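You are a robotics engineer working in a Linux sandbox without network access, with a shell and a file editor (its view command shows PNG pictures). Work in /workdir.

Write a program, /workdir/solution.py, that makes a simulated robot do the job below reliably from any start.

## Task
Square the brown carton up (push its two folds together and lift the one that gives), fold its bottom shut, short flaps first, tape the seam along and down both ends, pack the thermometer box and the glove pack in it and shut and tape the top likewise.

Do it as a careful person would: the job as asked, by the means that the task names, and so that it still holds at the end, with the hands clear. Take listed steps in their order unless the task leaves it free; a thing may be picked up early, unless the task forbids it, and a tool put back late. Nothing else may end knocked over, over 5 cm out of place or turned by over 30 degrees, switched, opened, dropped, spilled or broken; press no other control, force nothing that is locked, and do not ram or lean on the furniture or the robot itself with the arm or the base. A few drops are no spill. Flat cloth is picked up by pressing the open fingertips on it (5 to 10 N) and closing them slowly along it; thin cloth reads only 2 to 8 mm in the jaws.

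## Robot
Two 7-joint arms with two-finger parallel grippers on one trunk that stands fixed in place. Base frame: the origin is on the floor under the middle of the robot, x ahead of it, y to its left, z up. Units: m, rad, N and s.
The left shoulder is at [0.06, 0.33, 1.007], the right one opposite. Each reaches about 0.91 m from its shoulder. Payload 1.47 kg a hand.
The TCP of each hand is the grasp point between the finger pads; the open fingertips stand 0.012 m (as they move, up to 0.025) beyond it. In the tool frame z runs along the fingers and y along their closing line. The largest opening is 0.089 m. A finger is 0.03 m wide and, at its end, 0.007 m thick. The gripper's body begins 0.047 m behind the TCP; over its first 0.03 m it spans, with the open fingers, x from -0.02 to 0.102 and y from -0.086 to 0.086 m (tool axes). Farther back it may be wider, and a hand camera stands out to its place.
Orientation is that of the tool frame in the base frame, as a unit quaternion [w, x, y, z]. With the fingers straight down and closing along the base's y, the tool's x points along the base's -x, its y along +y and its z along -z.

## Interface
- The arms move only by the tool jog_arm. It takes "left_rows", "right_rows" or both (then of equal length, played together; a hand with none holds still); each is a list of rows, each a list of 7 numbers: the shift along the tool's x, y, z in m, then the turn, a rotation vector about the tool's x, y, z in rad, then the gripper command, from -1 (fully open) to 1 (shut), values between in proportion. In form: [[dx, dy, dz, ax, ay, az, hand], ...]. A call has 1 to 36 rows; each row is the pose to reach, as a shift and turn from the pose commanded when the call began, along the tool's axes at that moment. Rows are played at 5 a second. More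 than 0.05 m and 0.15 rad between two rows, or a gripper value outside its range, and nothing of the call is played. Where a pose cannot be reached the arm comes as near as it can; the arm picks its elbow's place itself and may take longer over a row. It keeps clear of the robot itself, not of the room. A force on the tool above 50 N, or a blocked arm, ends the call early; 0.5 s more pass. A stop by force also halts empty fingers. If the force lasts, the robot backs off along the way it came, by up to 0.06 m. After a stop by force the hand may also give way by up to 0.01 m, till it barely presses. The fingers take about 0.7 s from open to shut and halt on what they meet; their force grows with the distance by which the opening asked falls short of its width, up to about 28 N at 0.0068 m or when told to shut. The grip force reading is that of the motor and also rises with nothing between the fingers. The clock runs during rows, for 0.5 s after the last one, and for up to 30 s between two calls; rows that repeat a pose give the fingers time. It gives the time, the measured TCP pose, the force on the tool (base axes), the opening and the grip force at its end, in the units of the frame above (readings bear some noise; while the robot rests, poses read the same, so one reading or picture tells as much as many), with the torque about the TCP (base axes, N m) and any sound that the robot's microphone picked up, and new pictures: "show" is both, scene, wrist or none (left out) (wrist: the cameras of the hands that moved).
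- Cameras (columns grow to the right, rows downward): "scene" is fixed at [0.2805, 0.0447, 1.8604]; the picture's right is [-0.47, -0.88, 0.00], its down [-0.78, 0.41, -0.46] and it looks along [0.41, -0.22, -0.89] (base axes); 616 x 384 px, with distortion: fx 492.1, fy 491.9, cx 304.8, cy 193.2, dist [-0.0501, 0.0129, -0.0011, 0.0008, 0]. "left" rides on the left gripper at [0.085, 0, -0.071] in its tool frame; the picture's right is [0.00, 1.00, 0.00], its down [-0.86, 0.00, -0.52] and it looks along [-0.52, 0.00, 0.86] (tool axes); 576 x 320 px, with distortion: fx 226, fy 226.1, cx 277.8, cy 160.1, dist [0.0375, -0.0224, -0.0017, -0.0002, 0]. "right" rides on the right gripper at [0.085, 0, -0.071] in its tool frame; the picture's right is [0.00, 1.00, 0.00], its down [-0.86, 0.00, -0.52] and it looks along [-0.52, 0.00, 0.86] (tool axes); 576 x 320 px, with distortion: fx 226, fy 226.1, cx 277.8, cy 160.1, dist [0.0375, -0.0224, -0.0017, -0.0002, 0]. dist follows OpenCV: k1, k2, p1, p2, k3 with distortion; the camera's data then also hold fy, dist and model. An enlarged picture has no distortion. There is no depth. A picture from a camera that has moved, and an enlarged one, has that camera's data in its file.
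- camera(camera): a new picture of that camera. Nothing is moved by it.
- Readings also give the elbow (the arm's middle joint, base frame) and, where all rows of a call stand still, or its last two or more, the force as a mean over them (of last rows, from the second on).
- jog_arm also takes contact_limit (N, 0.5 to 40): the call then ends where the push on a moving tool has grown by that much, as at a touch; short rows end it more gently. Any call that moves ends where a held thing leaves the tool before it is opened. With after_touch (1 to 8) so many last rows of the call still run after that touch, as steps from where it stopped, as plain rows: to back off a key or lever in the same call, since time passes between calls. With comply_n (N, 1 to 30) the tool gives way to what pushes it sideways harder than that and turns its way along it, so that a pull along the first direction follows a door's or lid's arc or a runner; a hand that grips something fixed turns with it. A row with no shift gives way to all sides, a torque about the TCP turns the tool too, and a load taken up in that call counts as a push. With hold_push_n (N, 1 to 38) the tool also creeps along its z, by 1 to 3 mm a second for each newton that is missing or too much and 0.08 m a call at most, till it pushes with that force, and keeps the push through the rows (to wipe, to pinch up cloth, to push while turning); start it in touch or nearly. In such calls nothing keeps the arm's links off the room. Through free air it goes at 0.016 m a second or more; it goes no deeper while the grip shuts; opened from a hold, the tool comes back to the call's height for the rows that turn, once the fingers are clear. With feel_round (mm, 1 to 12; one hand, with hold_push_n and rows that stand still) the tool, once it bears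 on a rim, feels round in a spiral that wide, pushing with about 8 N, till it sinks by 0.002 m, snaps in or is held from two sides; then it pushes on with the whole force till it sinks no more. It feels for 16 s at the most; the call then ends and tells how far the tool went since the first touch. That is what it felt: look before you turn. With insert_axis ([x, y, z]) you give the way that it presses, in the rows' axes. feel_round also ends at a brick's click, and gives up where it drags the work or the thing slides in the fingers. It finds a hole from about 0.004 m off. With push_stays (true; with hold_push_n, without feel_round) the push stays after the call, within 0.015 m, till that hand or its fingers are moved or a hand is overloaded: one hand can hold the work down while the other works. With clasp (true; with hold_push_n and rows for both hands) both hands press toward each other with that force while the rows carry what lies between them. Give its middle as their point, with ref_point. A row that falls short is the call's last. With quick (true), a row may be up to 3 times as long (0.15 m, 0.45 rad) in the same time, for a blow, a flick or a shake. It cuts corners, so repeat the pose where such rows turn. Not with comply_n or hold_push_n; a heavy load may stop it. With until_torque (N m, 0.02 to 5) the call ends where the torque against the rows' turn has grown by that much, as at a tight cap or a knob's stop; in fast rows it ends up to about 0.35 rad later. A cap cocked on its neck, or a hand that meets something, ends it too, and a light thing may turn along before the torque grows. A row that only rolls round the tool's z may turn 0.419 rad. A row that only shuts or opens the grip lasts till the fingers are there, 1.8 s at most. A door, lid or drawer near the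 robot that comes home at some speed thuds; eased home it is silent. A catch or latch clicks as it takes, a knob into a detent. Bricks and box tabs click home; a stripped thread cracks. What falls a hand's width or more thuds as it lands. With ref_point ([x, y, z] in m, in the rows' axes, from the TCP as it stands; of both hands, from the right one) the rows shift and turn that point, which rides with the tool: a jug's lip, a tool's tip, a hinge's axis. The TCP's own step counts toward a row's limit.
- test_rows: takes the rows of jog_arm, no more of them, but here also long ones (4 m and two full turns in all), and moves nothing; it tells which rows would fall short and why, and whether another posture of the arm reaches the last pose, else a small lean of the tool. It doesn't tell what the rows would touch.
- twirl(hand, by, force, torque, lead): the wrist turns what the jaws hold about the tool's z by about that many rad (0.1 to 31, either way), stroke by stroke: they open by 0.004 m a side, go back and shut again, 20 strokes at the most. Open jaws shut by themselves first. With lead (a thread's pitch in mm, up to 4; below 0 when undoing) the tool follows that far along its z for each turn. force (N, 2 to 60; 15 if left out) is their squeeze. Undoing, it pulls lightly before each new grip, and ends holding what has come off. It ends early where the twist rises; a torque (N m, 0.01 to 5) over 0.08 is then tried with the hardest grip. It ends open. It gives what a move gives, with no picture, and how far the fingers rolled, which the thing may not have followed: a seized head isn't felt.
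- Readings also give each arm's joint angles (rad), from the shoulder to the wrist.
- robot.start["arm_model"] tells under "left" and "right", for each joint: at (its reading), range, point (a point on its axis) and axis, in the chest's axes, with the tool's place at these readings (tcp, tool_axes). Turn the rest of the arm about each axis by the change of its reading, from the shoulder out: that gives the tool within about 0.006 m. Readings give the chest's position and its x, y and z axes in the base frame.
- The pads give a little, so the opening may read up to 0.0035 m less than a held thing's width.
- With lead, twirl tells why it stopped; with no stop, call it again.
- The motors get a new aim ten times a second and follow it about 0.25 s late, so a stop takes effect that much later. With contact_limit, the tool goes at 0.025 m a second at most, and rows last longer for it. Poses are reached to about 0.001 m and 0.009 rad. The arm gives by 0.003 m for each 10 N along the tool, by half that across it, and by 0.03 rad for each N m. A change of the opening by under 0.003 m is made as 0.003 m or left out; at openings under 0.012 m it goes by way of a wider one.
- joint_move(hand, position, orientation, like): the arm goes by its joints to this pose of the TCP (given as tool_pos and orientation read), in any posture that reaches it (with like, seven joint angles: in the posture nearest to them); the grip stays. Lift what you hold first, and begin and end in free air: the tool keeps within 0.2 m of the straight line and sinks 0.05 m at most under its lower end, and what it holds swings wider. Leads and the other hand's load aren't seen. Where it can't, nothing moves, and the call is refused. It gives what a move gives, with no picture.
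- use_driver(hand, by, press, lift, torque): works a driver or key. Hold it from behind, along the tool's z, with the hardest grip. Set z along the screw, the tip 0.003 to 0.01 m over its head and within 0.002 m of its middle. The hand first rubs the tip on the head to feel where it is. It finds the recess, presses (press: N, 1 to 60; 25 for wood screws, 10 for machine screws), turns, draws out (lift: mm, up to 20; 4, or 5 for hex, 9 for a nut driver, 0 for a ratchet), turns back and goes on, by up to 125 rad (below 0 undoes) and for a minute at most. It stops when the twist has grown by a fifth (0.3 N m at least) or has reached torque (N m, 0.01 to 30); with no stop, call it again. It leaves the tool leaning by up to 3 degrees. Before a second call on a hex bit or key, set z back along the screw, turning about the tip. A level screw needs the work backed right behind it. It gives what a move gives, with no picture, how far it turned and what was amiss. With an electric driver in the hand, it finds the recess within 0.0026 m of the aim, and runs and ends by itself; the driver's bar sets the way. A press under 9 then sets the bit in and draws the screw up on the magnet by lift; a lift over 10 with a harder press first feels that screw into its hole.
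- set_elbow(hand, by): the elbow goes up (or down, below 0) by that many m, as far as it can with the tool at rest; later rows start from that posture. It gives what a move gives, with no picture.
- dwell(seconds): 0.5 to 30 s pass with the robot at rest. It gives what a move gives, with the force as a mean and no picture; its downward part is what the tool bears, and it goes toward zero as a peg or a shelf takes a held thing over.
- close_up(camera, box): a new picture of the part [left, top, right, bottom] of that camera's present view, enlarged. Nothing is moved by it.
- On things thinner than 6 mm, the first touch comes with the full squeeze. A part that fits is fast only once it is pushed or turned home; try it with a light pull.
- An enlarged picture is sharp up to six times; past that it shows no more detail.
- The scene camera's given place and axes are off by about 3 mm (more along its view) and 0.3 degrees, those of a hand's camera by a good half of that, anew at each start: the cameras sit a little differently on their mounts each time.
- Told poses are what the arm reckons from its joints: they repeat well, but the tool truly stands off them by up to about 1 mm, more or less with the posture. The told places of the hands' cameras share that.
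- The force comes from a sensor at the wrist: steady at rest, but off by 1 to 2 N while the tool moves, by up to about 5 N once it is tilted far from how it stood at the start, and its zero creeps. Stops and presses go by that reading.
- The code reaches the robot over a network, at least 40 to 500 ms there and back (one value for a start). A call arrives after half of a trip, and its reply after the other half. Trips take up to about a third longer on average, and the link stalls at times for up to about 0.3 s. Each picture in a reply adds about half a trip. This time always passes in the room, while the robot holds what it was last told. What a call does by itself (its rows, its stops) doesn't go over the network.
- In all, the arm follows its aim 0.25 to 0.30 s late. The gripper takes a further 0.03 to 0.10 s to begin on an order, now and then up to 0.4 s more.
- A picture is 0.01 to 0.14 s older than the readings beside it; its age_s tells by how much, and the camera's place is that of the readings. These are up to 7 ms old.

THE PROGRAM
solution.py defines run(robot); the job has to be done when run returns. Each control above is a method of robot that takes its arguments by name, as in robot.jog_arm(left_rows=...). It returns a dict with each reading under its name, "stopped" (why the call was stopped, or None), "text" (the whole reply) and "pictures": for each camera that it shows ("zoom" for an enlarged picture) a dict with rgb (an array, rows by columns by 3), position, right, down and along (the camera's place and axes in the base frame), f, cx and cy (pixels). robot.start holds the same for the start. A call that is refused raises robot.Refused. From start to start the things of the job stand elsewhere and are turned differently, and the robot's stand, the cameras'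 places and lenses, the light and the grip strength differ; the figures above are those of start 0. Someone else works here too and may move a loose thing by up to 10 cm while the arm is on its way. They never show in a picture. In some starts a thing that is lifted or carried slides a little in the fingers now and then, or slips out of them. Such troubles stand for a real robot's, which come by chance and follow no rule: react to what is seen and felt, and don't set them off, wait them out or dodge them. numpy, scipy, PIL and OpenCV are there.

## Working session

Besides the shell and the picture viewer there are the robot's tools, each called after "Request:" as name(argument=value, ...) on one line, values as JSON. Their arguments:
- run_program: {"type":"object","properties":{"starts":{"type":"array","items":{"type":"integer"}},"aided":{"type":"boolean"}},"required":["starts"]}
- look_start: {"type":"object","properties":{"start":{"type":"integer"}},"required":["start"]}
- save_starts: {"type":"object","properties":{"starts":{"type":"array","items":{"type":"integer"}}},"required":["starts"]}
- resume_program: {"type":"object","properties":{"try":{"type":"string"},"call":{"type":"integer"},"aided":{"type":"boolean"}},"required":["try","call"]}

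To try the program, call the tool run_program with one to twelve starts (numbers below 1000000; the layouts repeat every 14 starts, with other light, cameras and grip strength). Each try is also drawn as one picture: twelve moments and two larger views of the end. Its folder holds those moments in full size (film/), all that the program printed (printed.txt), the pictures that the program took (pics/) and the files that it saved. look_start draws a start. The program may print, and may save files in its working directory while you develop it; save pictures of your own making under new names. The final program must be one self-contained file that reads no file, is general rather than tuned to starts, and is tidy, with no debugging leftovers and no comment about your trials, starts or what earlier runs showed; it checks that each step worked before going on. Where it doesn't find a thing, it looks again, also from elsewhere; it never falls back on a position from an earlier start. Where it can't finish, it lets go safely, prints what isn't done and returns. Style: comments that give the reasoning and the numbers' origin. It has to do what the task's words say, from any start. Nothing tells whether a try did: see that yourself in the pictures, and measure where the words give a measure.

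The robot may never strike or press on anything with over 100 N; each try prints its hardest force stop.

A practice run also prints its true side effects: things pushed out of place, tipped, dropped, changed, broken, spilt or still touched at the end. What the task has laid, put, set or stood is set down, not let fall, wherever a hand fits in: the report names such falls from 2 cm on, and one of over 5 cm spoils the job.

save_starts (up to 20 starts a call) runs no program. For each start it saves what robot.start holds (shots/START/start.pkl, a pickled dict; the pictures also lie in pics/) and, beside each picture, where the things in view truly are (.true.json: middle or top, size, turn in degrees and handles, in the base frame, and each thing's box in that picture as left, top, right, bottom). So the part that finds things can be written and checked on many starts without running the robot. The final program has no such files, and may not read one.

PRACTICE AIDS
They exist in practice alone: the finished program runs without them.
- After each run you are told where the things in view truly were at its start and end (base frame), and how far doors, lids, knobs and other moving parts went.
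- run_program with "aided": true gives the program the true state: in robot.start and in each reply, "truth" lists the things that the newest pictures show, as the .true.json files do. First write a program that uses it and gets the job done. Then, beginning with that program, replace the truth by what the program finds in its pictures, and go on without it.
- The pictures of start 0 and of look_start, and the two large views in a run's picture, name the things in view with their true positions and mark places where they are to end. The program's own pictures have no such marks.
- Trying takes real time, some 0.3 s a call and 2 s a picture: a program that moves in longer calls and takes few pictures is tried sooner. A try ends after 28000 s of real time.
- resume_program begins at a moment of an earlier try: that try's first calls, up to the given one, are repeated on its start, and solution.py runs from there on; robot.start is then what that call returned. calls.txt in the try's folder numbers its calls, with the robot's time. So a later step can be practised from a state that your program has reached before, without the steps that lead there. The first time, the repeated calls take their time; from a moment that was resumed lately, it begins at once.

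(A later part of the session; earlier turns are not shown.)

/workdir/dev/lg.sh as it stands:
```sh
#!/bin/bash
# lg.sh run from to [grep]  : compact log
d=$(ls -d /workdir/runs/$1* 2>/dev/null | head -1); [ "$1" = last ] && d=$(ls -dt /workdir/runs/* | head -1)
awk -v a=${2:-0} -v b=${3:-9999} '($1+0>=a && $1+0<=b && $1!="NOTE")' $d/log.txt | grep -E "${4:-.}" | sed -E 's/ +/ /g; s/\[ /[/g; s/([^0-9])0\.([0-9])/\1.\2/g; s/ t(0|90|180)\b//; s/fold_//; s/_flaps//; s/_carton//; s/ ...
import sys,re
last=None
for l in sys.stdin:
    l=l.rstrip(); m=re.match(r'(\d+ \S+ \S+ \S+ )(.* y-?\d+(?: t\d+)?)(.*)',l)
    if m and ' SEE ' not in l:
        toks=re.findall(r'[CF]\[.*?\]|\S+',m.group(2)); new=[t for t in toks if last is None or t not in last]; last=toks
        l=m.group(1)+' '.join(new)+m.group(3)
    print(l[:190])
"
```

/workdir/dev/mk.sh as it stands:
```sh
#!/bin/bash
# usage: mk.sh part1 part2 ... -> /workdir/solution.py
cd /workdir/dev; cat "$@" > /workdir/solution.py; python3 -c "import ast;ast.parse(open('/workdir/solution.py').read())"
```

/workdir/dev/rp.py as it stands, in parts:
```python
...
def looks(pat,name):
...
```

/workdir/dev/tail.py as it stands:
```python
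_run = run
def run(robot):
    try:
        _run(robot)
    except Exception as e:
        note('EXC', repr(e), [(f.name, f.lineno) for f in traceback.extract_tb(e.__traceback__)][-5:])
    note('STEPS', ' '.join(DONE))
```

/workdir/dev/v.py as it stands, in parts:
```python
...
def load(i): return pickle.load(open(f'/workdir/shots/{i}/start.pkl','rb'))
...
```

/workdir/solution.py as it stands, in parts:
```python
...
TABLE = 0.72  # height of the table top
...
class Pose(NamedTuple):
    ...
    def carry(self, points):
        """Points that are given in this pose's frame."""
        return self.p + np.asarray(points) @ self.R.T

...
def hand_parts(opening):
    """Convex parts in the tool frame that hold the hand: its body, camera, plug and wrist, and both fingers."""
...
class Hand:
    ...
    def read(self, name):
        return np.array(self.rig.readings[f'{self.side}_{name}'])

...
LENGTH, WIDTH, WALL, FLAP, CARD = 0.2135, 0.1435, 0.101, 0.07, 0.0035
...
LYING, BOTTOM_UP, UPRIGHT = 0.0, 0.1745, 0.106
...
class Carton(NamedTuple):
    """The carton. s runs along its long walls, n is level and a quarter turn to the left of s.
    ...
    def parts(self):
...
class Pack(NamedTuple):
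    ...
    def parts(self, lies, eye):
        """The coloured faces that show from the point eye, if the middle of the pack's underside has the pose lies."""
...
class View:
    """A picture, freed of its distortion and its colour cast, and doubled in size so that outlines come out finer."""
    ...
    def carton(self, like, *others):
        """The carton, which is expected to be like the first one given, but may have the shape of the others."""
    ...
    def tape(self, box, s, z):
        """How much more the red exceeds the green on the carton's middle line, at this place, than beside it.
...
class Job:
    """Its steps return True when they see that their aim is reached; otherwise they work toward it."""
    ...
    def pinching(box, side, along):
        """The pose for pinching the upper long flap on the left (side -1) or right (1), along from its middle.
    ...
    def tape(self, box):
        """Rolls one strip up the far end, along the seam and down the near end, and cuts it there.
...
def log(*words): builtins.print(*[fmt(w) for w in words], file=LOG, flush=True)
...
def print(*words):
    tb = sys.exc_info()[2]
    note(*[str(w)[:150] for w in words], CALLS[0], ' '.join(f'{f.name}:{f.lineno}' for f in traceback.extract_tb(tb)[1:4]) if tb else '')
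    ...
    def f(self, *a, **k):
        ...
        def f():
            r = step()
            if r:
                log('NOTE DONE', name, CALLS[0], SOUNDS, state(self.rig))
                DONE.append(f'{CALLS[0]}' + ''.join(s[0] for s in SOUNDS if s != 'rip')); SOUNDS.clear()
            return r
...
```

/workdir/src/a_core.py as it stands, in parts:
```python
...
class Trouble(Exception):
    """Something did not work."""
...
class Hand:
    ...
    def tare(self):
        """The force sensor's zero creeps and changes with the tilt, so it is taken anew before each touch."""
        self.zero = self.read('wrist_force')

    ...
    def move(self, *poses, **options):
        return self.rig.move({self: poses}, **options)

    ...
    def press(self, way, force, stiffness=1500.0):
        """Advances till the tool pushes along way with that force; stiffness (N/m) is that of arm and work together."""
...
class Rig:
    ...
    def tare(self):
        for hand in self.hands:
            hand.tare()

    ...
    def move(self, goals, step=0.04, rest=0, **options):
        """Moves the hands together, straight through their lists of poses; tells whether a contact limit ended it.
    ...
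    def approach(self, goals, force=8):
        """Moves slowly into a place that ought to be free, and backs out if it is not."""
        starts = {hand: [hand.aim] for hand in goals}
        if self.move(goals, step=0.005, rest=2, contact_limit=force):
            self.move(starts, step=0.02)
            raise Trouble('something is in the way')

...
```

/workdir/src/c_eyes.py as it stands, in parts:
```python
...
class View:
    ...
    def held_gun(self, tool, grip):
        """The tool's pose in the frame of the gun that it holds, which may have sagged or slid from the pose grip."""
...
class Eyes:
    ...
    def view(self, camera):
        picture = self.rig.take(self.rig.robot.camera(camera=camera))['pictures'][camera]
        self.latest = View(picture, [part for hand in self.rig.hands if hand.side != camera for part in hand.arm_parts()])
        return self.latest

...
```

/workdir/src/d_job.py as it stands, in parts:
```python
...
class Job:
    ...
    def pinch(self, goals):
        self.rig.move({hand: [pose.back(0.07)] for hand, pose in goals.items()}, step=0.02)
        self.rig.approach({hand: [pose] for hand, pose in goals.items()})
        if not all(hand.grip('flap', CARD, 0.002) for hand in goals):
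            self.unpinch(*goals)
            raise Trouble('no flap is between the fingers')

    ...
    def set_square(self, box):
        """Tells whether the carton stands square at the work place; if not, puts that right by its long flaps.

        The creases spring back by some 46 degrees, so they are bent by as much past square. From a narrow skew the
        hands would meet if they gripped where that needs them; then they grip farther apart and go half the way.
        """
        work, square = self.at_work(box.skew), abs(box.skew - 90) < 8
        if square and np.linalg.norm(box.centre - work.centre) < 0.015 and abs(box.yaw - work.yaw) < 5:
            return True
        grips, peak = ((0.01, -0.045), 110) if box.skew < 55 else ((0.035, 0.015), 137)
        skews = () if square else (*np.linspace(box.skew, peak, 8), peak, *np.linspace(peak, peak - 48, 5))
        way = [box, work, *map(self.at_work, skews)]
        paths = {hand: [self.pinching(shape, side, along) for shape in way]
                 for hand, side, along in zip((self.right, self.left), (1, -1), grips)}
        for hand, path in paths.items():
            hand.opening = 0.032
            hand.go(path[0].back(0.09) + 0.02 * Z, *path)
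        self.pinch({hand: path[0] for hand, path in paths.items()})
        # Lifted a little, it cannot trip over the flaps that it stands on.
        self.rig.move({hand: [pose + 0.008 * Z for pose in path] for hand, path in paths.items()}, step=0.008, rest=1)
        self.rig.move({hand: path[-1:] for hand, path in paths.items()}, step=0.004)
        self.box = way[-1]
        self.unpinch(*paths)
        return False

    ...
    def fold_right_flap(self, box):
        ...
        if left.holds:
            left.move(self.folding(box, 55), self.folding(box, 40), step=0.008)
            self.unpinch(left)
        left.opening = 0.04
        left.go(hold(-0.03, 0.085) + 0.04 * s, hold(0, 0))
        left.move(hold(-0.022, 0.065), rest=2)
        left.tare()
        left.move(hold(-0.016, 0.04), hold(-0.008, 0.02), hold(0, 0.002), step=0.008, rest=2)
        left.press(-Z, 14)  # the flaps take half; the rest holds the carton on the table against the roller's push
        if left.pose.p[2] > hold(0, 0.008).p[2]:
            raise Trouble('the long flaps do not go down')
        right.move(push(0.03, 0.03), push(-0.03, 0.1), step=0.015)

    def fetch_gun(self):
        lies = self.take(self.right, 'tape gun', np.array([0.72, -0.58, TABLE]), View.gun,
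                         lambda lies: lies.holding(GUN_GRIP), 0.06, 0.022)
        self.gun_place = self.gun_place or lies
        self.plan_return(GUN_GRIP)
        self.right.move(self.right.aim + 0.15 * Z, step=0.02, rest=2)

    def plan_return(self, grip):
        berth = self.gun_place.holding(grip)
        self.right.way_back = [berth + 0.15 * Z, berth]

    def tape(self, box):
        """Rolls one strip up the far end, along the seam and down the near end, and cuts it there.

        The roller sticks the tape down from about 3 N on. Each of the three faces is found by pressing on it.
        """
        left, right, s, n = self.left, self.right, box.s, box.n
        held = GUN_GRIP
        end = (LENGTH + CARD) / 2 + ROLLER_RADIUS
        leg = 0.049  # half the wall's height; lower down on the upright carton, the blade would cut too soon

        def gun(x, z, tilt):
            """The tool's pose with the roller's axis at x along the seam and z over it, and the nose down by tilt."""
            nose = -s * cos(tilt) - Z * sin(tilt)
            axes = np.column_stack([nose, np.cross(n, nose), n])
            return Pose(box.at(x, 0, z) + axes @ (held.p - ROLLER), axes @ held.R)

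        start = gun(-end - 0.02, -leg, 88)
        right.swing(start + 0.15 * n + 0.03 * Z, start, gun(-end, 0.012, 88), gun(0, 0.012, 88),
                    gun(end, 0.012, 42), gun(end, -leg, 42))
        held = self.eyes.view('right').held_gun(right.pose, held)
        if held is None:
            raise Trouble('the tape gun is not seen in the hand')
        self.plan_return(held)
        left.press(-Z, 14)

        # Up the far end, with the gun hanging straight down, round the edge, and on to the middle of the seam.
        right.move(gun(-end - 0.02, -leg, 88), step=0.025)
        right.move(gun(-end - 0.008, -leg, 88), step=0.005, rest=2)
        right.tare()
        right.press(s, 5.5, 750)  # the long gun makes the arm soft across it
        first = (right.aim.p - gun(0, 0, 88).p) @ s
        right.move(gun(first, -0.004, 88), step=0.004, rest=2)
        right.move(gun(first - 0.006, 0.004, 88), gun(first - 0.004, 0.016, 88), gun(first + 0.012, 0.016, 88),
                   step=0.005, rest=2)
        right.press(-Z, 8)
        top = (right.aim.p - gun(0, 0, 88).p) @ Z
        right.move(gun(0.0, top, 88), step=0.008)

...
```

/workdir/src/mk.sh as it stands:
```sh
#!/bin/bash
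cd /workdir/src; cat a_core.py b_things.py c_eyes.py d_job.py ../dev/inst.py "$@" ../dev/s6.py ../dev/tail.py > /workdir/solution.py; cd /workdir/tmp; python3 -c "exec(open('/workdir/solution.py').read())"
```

View /workdir/tmp/a.png

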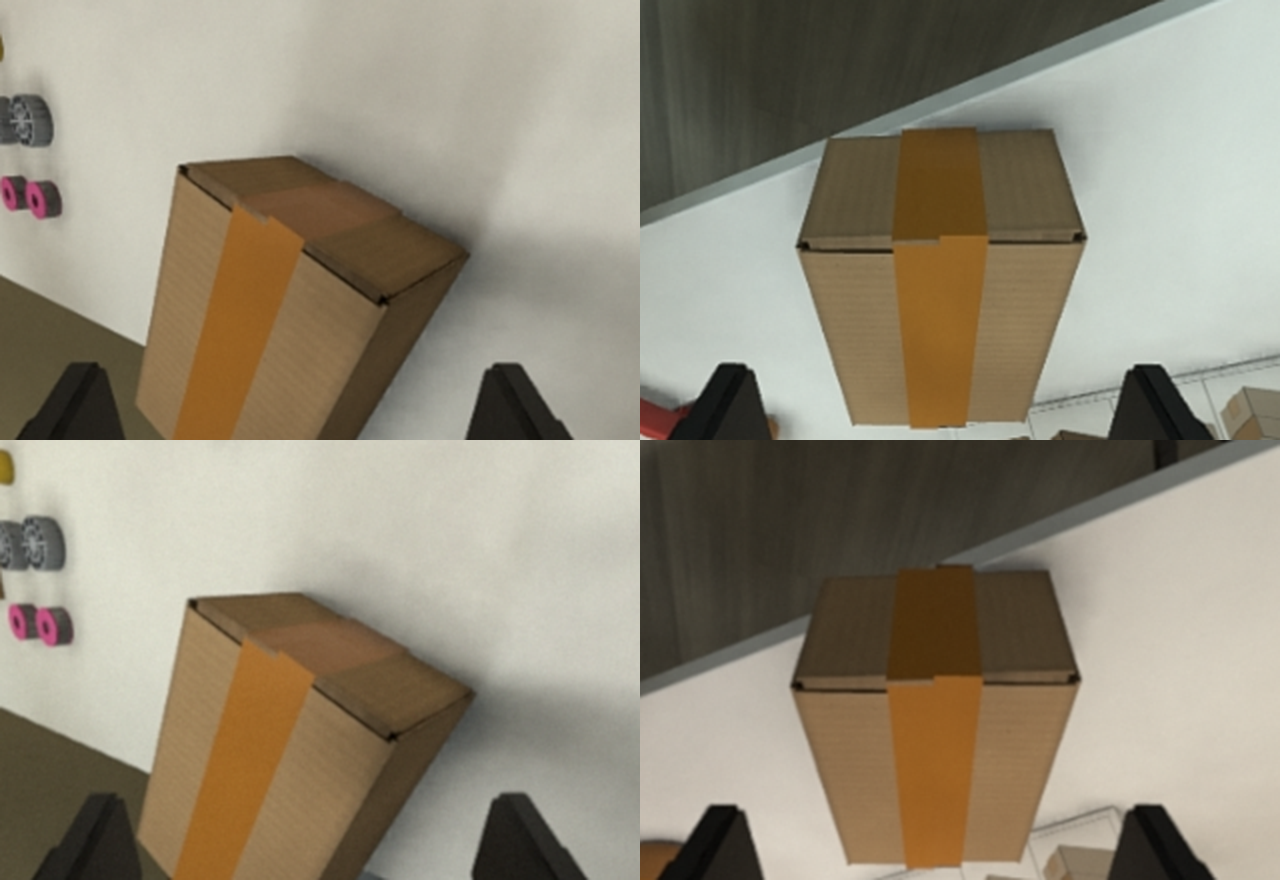

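```bash
cd /workdir; cat > tmp/d1.py <<'E'
exec(open('/workdir/solution.py').read().split('# ---- development')[0])
from scipy.optimize import nnls
def dist(A,B):
    M=np.vstack([np.hstack([A.T,-B.T]),np.r_[np.ones(len(A)),np.zeros(len(B))]*100,np.r_[np.zeros(len(A)),np.ones(len(B))]*100])
    x,r=nnls(M,np.r_[0,0,0,100,100],maxiter=2000); return r
for grips in ((0.01,-0.045),(0.01,-0.04),(0.008,-0.038),(0.012,-0.04)):
  for op in (0.032,0.028):
    out=[]
    for sk in (37,40,43):
        box=Carton(np.array([.57,-.17,TABLE]),154,BOTTOM_UP,sk)
        P=box.parts(); H=[[Job.pinching(box,sd,al).carry(p) for p in hand_parts(op)] for sd,al in zip((1,-1),grips)]
        out.append('sk%d R%.4f L%.4f'%(sk,*[min(dist(a,P[k]) for a in h for k in (4,10)) for h in H]))
    hh=[]
    for sk in (40,55,70,90,110):
        box=Carton(np.array([.57,-.17,TABLE]),154,BOTTOM_UP,sk)
        H=[[Job.pinching(box,sd,al).carry(p) for p in hand_parts(op if sk==40 else 0.004)] for sd,al in zip((1,-1),grips)]
        hh.append(round(min(dist(a,b) for a in H[0] for b in H[1]),3))
    print(grips,op,out,hh)
E
python3 tmp/d1.py; for s in 111 112 113 114 115 116 117 118 119 120 121 122; do echo -n "$s "; dev/lg.sh 057_start$s 0 240 'tape:11(50|52|53|78|80|81)' | awk '{n=split($0,a," "); m=""; for(i=5;i<=n;i++) if (a[i] ~ /^(r+|r*snap,?)$/) m=m a[i]; if (m!="") printf "%s:%s ", substr($2,8), m}'; echo; done
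```

```text
(0.01, -0.045) 0.032 ['sk37 R0.0000 L0.0000', 'sk40 R0.0000 L0.0021', 'sk43 R0.0000 L0.0045'] [0.025, 0.031, 0.029, 0.028, 0.005]
(0.01, -0.045) 0.028 ['sk37 R0.0000 L0.0000', 'sk40 R0.0000 L0.0033', 'sk43 R0.0000 L0.0059'] [0.025, 0.031, 0.029, 0.028, 0.005]
(0.01, -0.04) 0.032 ['sk37 R0.0000 L0.0013', 'sk40 R0.0000 L0.0053', 'sk43 R0.0000 L0.0079'] [0.023, 0.027, 0.026, 0.028, 0.005]
(0.01, -0.04) 0.028 ['sk37 R0.0000 L0.0025', 'sk40 R0.0000 L0.0065', 'sk43 R0.0000 L0.0093'] [0.023, 0.027, 0.026, 0.028, 0.005]
(0.008, -0.038) 0.032 ['sk37 R0.0000 L0.0025', 'sk40 R0.0000 L0.0066', 'sk43 R0.0003 L0.0093'] [0.023, 0.025, 0.024, 0.026, 0.005]
(0.008, -0.038) 0.028 ['sk37 R0.0000 L0.0037', 'sk40 R0.0000 L0.0078', 'sk43 R0.0010 L0.0107'] [0.023, 0.025, 0.024, 0.026, 0.005]
(0.012, -0.04) 0.032 ['sk37 R0.0000 L0.0013', 'sk40 R0.0000 L0.0053', 'sk43 R0.0000 L0.0079'] [0.024, 0.029, 0.027, 0.028, 0.005]
(0.012, -0.04) 0.028 ['sk37 R0.0000 L0.0025', 'sk40 R0.0000 L0.0065', 'sk43 R0.0000 L0.0093'] [0.024, 0.029, 0.027, 0.028, 0.005]
111 50:r 52:rr 78:r 80:r 81:snap 
112 50:r 52:rr 78:r 80:rr 81:snap 
113 50:r 52:rrr 78:r 80:r 81:snap 
114 50:r 52:rr 78:r 80:r 81:snap 
115 50:r 52:rr 78:r 80:r 81:snap 
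116 50:r 52:rr 78:r 80:r 81:snap 
117 50:r 52:rr 78:r 80:rr 81:snap 
118 50:r 52:rr 78:r 80:r 81:snap 
119 50:r 52:rr 78:r 80:r 81:snap 
120 50:r 52:r 78:r 80:r 81:snap 
121 50:r 52:rrr 78:r 80:r 81:snap 
122 50:r 52:rrr 78:r 80:r 81:snap 
```

```bash
cd /workdir; cat dev/rp.py | head -30; cat > tmp/d2.py <<'E'
exec(open('/workdir/solution.py').read().split('# ---- development')[0])
import pickle,glob,json,sys
from PIL import Image
for r in sys.argv[1:]:
    d=glob.glob(f'/workdir/runs/{r}')[0]
    L=pickle.load(open(d+'/looks.pkl','rb')); fs=sorted(glob.glob(d+'/pics/*.png')); fs=[f for f in fs if not f.split('/')[-1].startswith('000')]
    lg=open(d+'/log.txt').read().split('\n')
    ns=[int(l.split()[2]) for l in lg if ' SEE ' in l and ' left carton' in l]
    print(r,end=' ')
    for n in ns:
        for m,end in ((n-1,-1),(n,1)):
            e=[e for e in L if e[0]==m][0]; f=fs[m-1]; pic=json.load(open(f[:-4]+'.json')); pic['rgb']=np.array(Image.open(f).convert('RGB'))
            v=View(pic); like=Carton(*e[3][0]); b=v.carton(like) or like
            print('far' if end<0 else 'near',''.join('#' if v.tape(b,end*(LENGTH+CARD)/2,-z)>1.22 else '.' for z in np.arange(0.005,0.105,0.005)),end=' ')
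    print()
E
python3 tmp/d2.py 057_start11{1,2,3,4,5,6,7,8,9} 057_start12{0,1,2}
```

```text
exec(open('/workdir/dev/v.py').read())
import os
class U(pickle.Unpickler):
    def find_class(s,m,n): return globals()[n] if n in('Pose','Carton','Pack') else super().find_class(m,n)
def true_carton(T,like):
    T={t['name'].replace('brown carton ',''):t for t in T}
    if 'back wall' not in T or 'brown carton' not in T: return None
    t=T['brown carton']; c=(np.array(t['centre'])+T['back wall']['centre'])/2; yaw=like.yaw+(t['yaw']-like.yaw+90)%180-90; same=abs((t['yaw']-yaw+180)%360-180)<90
    k='top' if like.deck==UPRIGHT else 'bottom'; names=('front','right','back','left') if like.deck!=UPRIGHT else ('front','left','back','right')
    sk=180-T['back wall']['now']
    return Carton(np.array([*c[:2],TABLE]),yaw,like.deck,180-sk if like.deck==UPRIGHT else sk,tuple(T.get(f'{n} {k} flap',{'now':np.nan})['now'] for n in names))
def looks(pat,name):
    for d in sorted(sum((glob.glob(f'/workdir/runs/{p}*') for p in pat.split(',')),[])):
        if not os.path.exists(d+'/looks.pkl'): continue
        pics=[p for p in sorted(glob.glob(d+'/pics/*.png')) if not os.path.basename(p).startswith('000')]
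        for n,cam,nm,a,k,T,arms in U(open(d+'/looks.pkl','rb')).load():
            if nm==name and n<=len(pics):
                a=[Carton(*x) if nm=='carton' else Pack(*x) if nm=='pack' and i==0 else Pose(*x) if nm=='held_gun' else x for i,x in enumerate(a)]
                yield os.path.basename(d)+':%d'%n,cam,(lambda p=pics[n-1],arms=arms,cam=cam:View(lp(p),[x for h in arms if h!=cam for x in arms[h]])),a,k,T
057_start111 far ############........ near #############....... far #################### near #################### 
057_start112 far #############....... near #############....... far #################### near #################### 
057_start113 far #############....... near #############....... far #################### near #################### 
057_start114 far ############........ near #############....... far #################### near #################### 
057_start115 far #############....... near #############....... far #################### near #################### 
057_start116 far #############....... near #############....... far #################### near #################### 
057_start117 far #############....... near #############....... far #################### near #################### 
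057_start118 far #############....... near #############....... far #################### near #################### 
057_start119 far #############....... near #############....... far #################### near #################### 
057_start120 far #############....... near #############....... far #################### near #################### 
057_start121 far ############........ near #############....... far #################### near #################### 
057_start122 far #############....... near #############....... far #################### near #################### 
```

```bash
cd /workdir/src; python3 - <<'E'
p='d_job.py'; s=open(p).read()
def rep(a,b):
    global s
    assert s.count(a)==1,a
    s=s.replace(a,b)
rep("((0.01, -0.045), 110)","((0.006, -0.038), 110)")
rep("        self.rig.approach({hand: [pose] for hand, pose in goals.items()})\n","        self.rig.approach({hand: [pose] for hand, pose in goals.items()}, 10)  # brushing a short flap takes up to 8 N\n")
rep("leg = 0.049  # half the wall's height; lower down on the upright carton, the blade would cut too soon","leg = 0.049  # half the wall's height, so that the two strips meet on each end")
rep("""        held = self.eyes.view('right').held_gun(right.pose, held)
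        if held is None:
            raise Trouble('the tape gun is not seen in the hand')
        self.plan_return(held)
        left.press(-Z, 14)

        # Up the far end, with the gun hanging straight down, round the edge, and on to the middle of the seam.
        right.move(gun(-end - 0.02, -leg, 88), step=0.025)
        right.move(gun(-end - 0.008, -leg, 88), step=0.005, rest=2)
        right.tare()
""","""        left.press(-Z, 14)
        # The gun sags and may slide in the jaws, so it is looked at before it comes near, and again before it touches.
        for gap, step in ((0.02, 0.025), (0.008, 0.005)):
            held = self.eyes.view('right').held_gun(right.pose, held)
            if held is None:
                raise Trouble('the tape gun has slid far in the fingers')
            self.plan_return(held)
            right.move(gun(-end - gap, -leg, 88), step=step, rest=2)

        # Up the far end, with the gun hanging straight down, round the edge, and on to the middle of the seam.
        right.tare()
""")
open(p,'w').write(s)
E
./mk.sh
```

```text
(no output)
```

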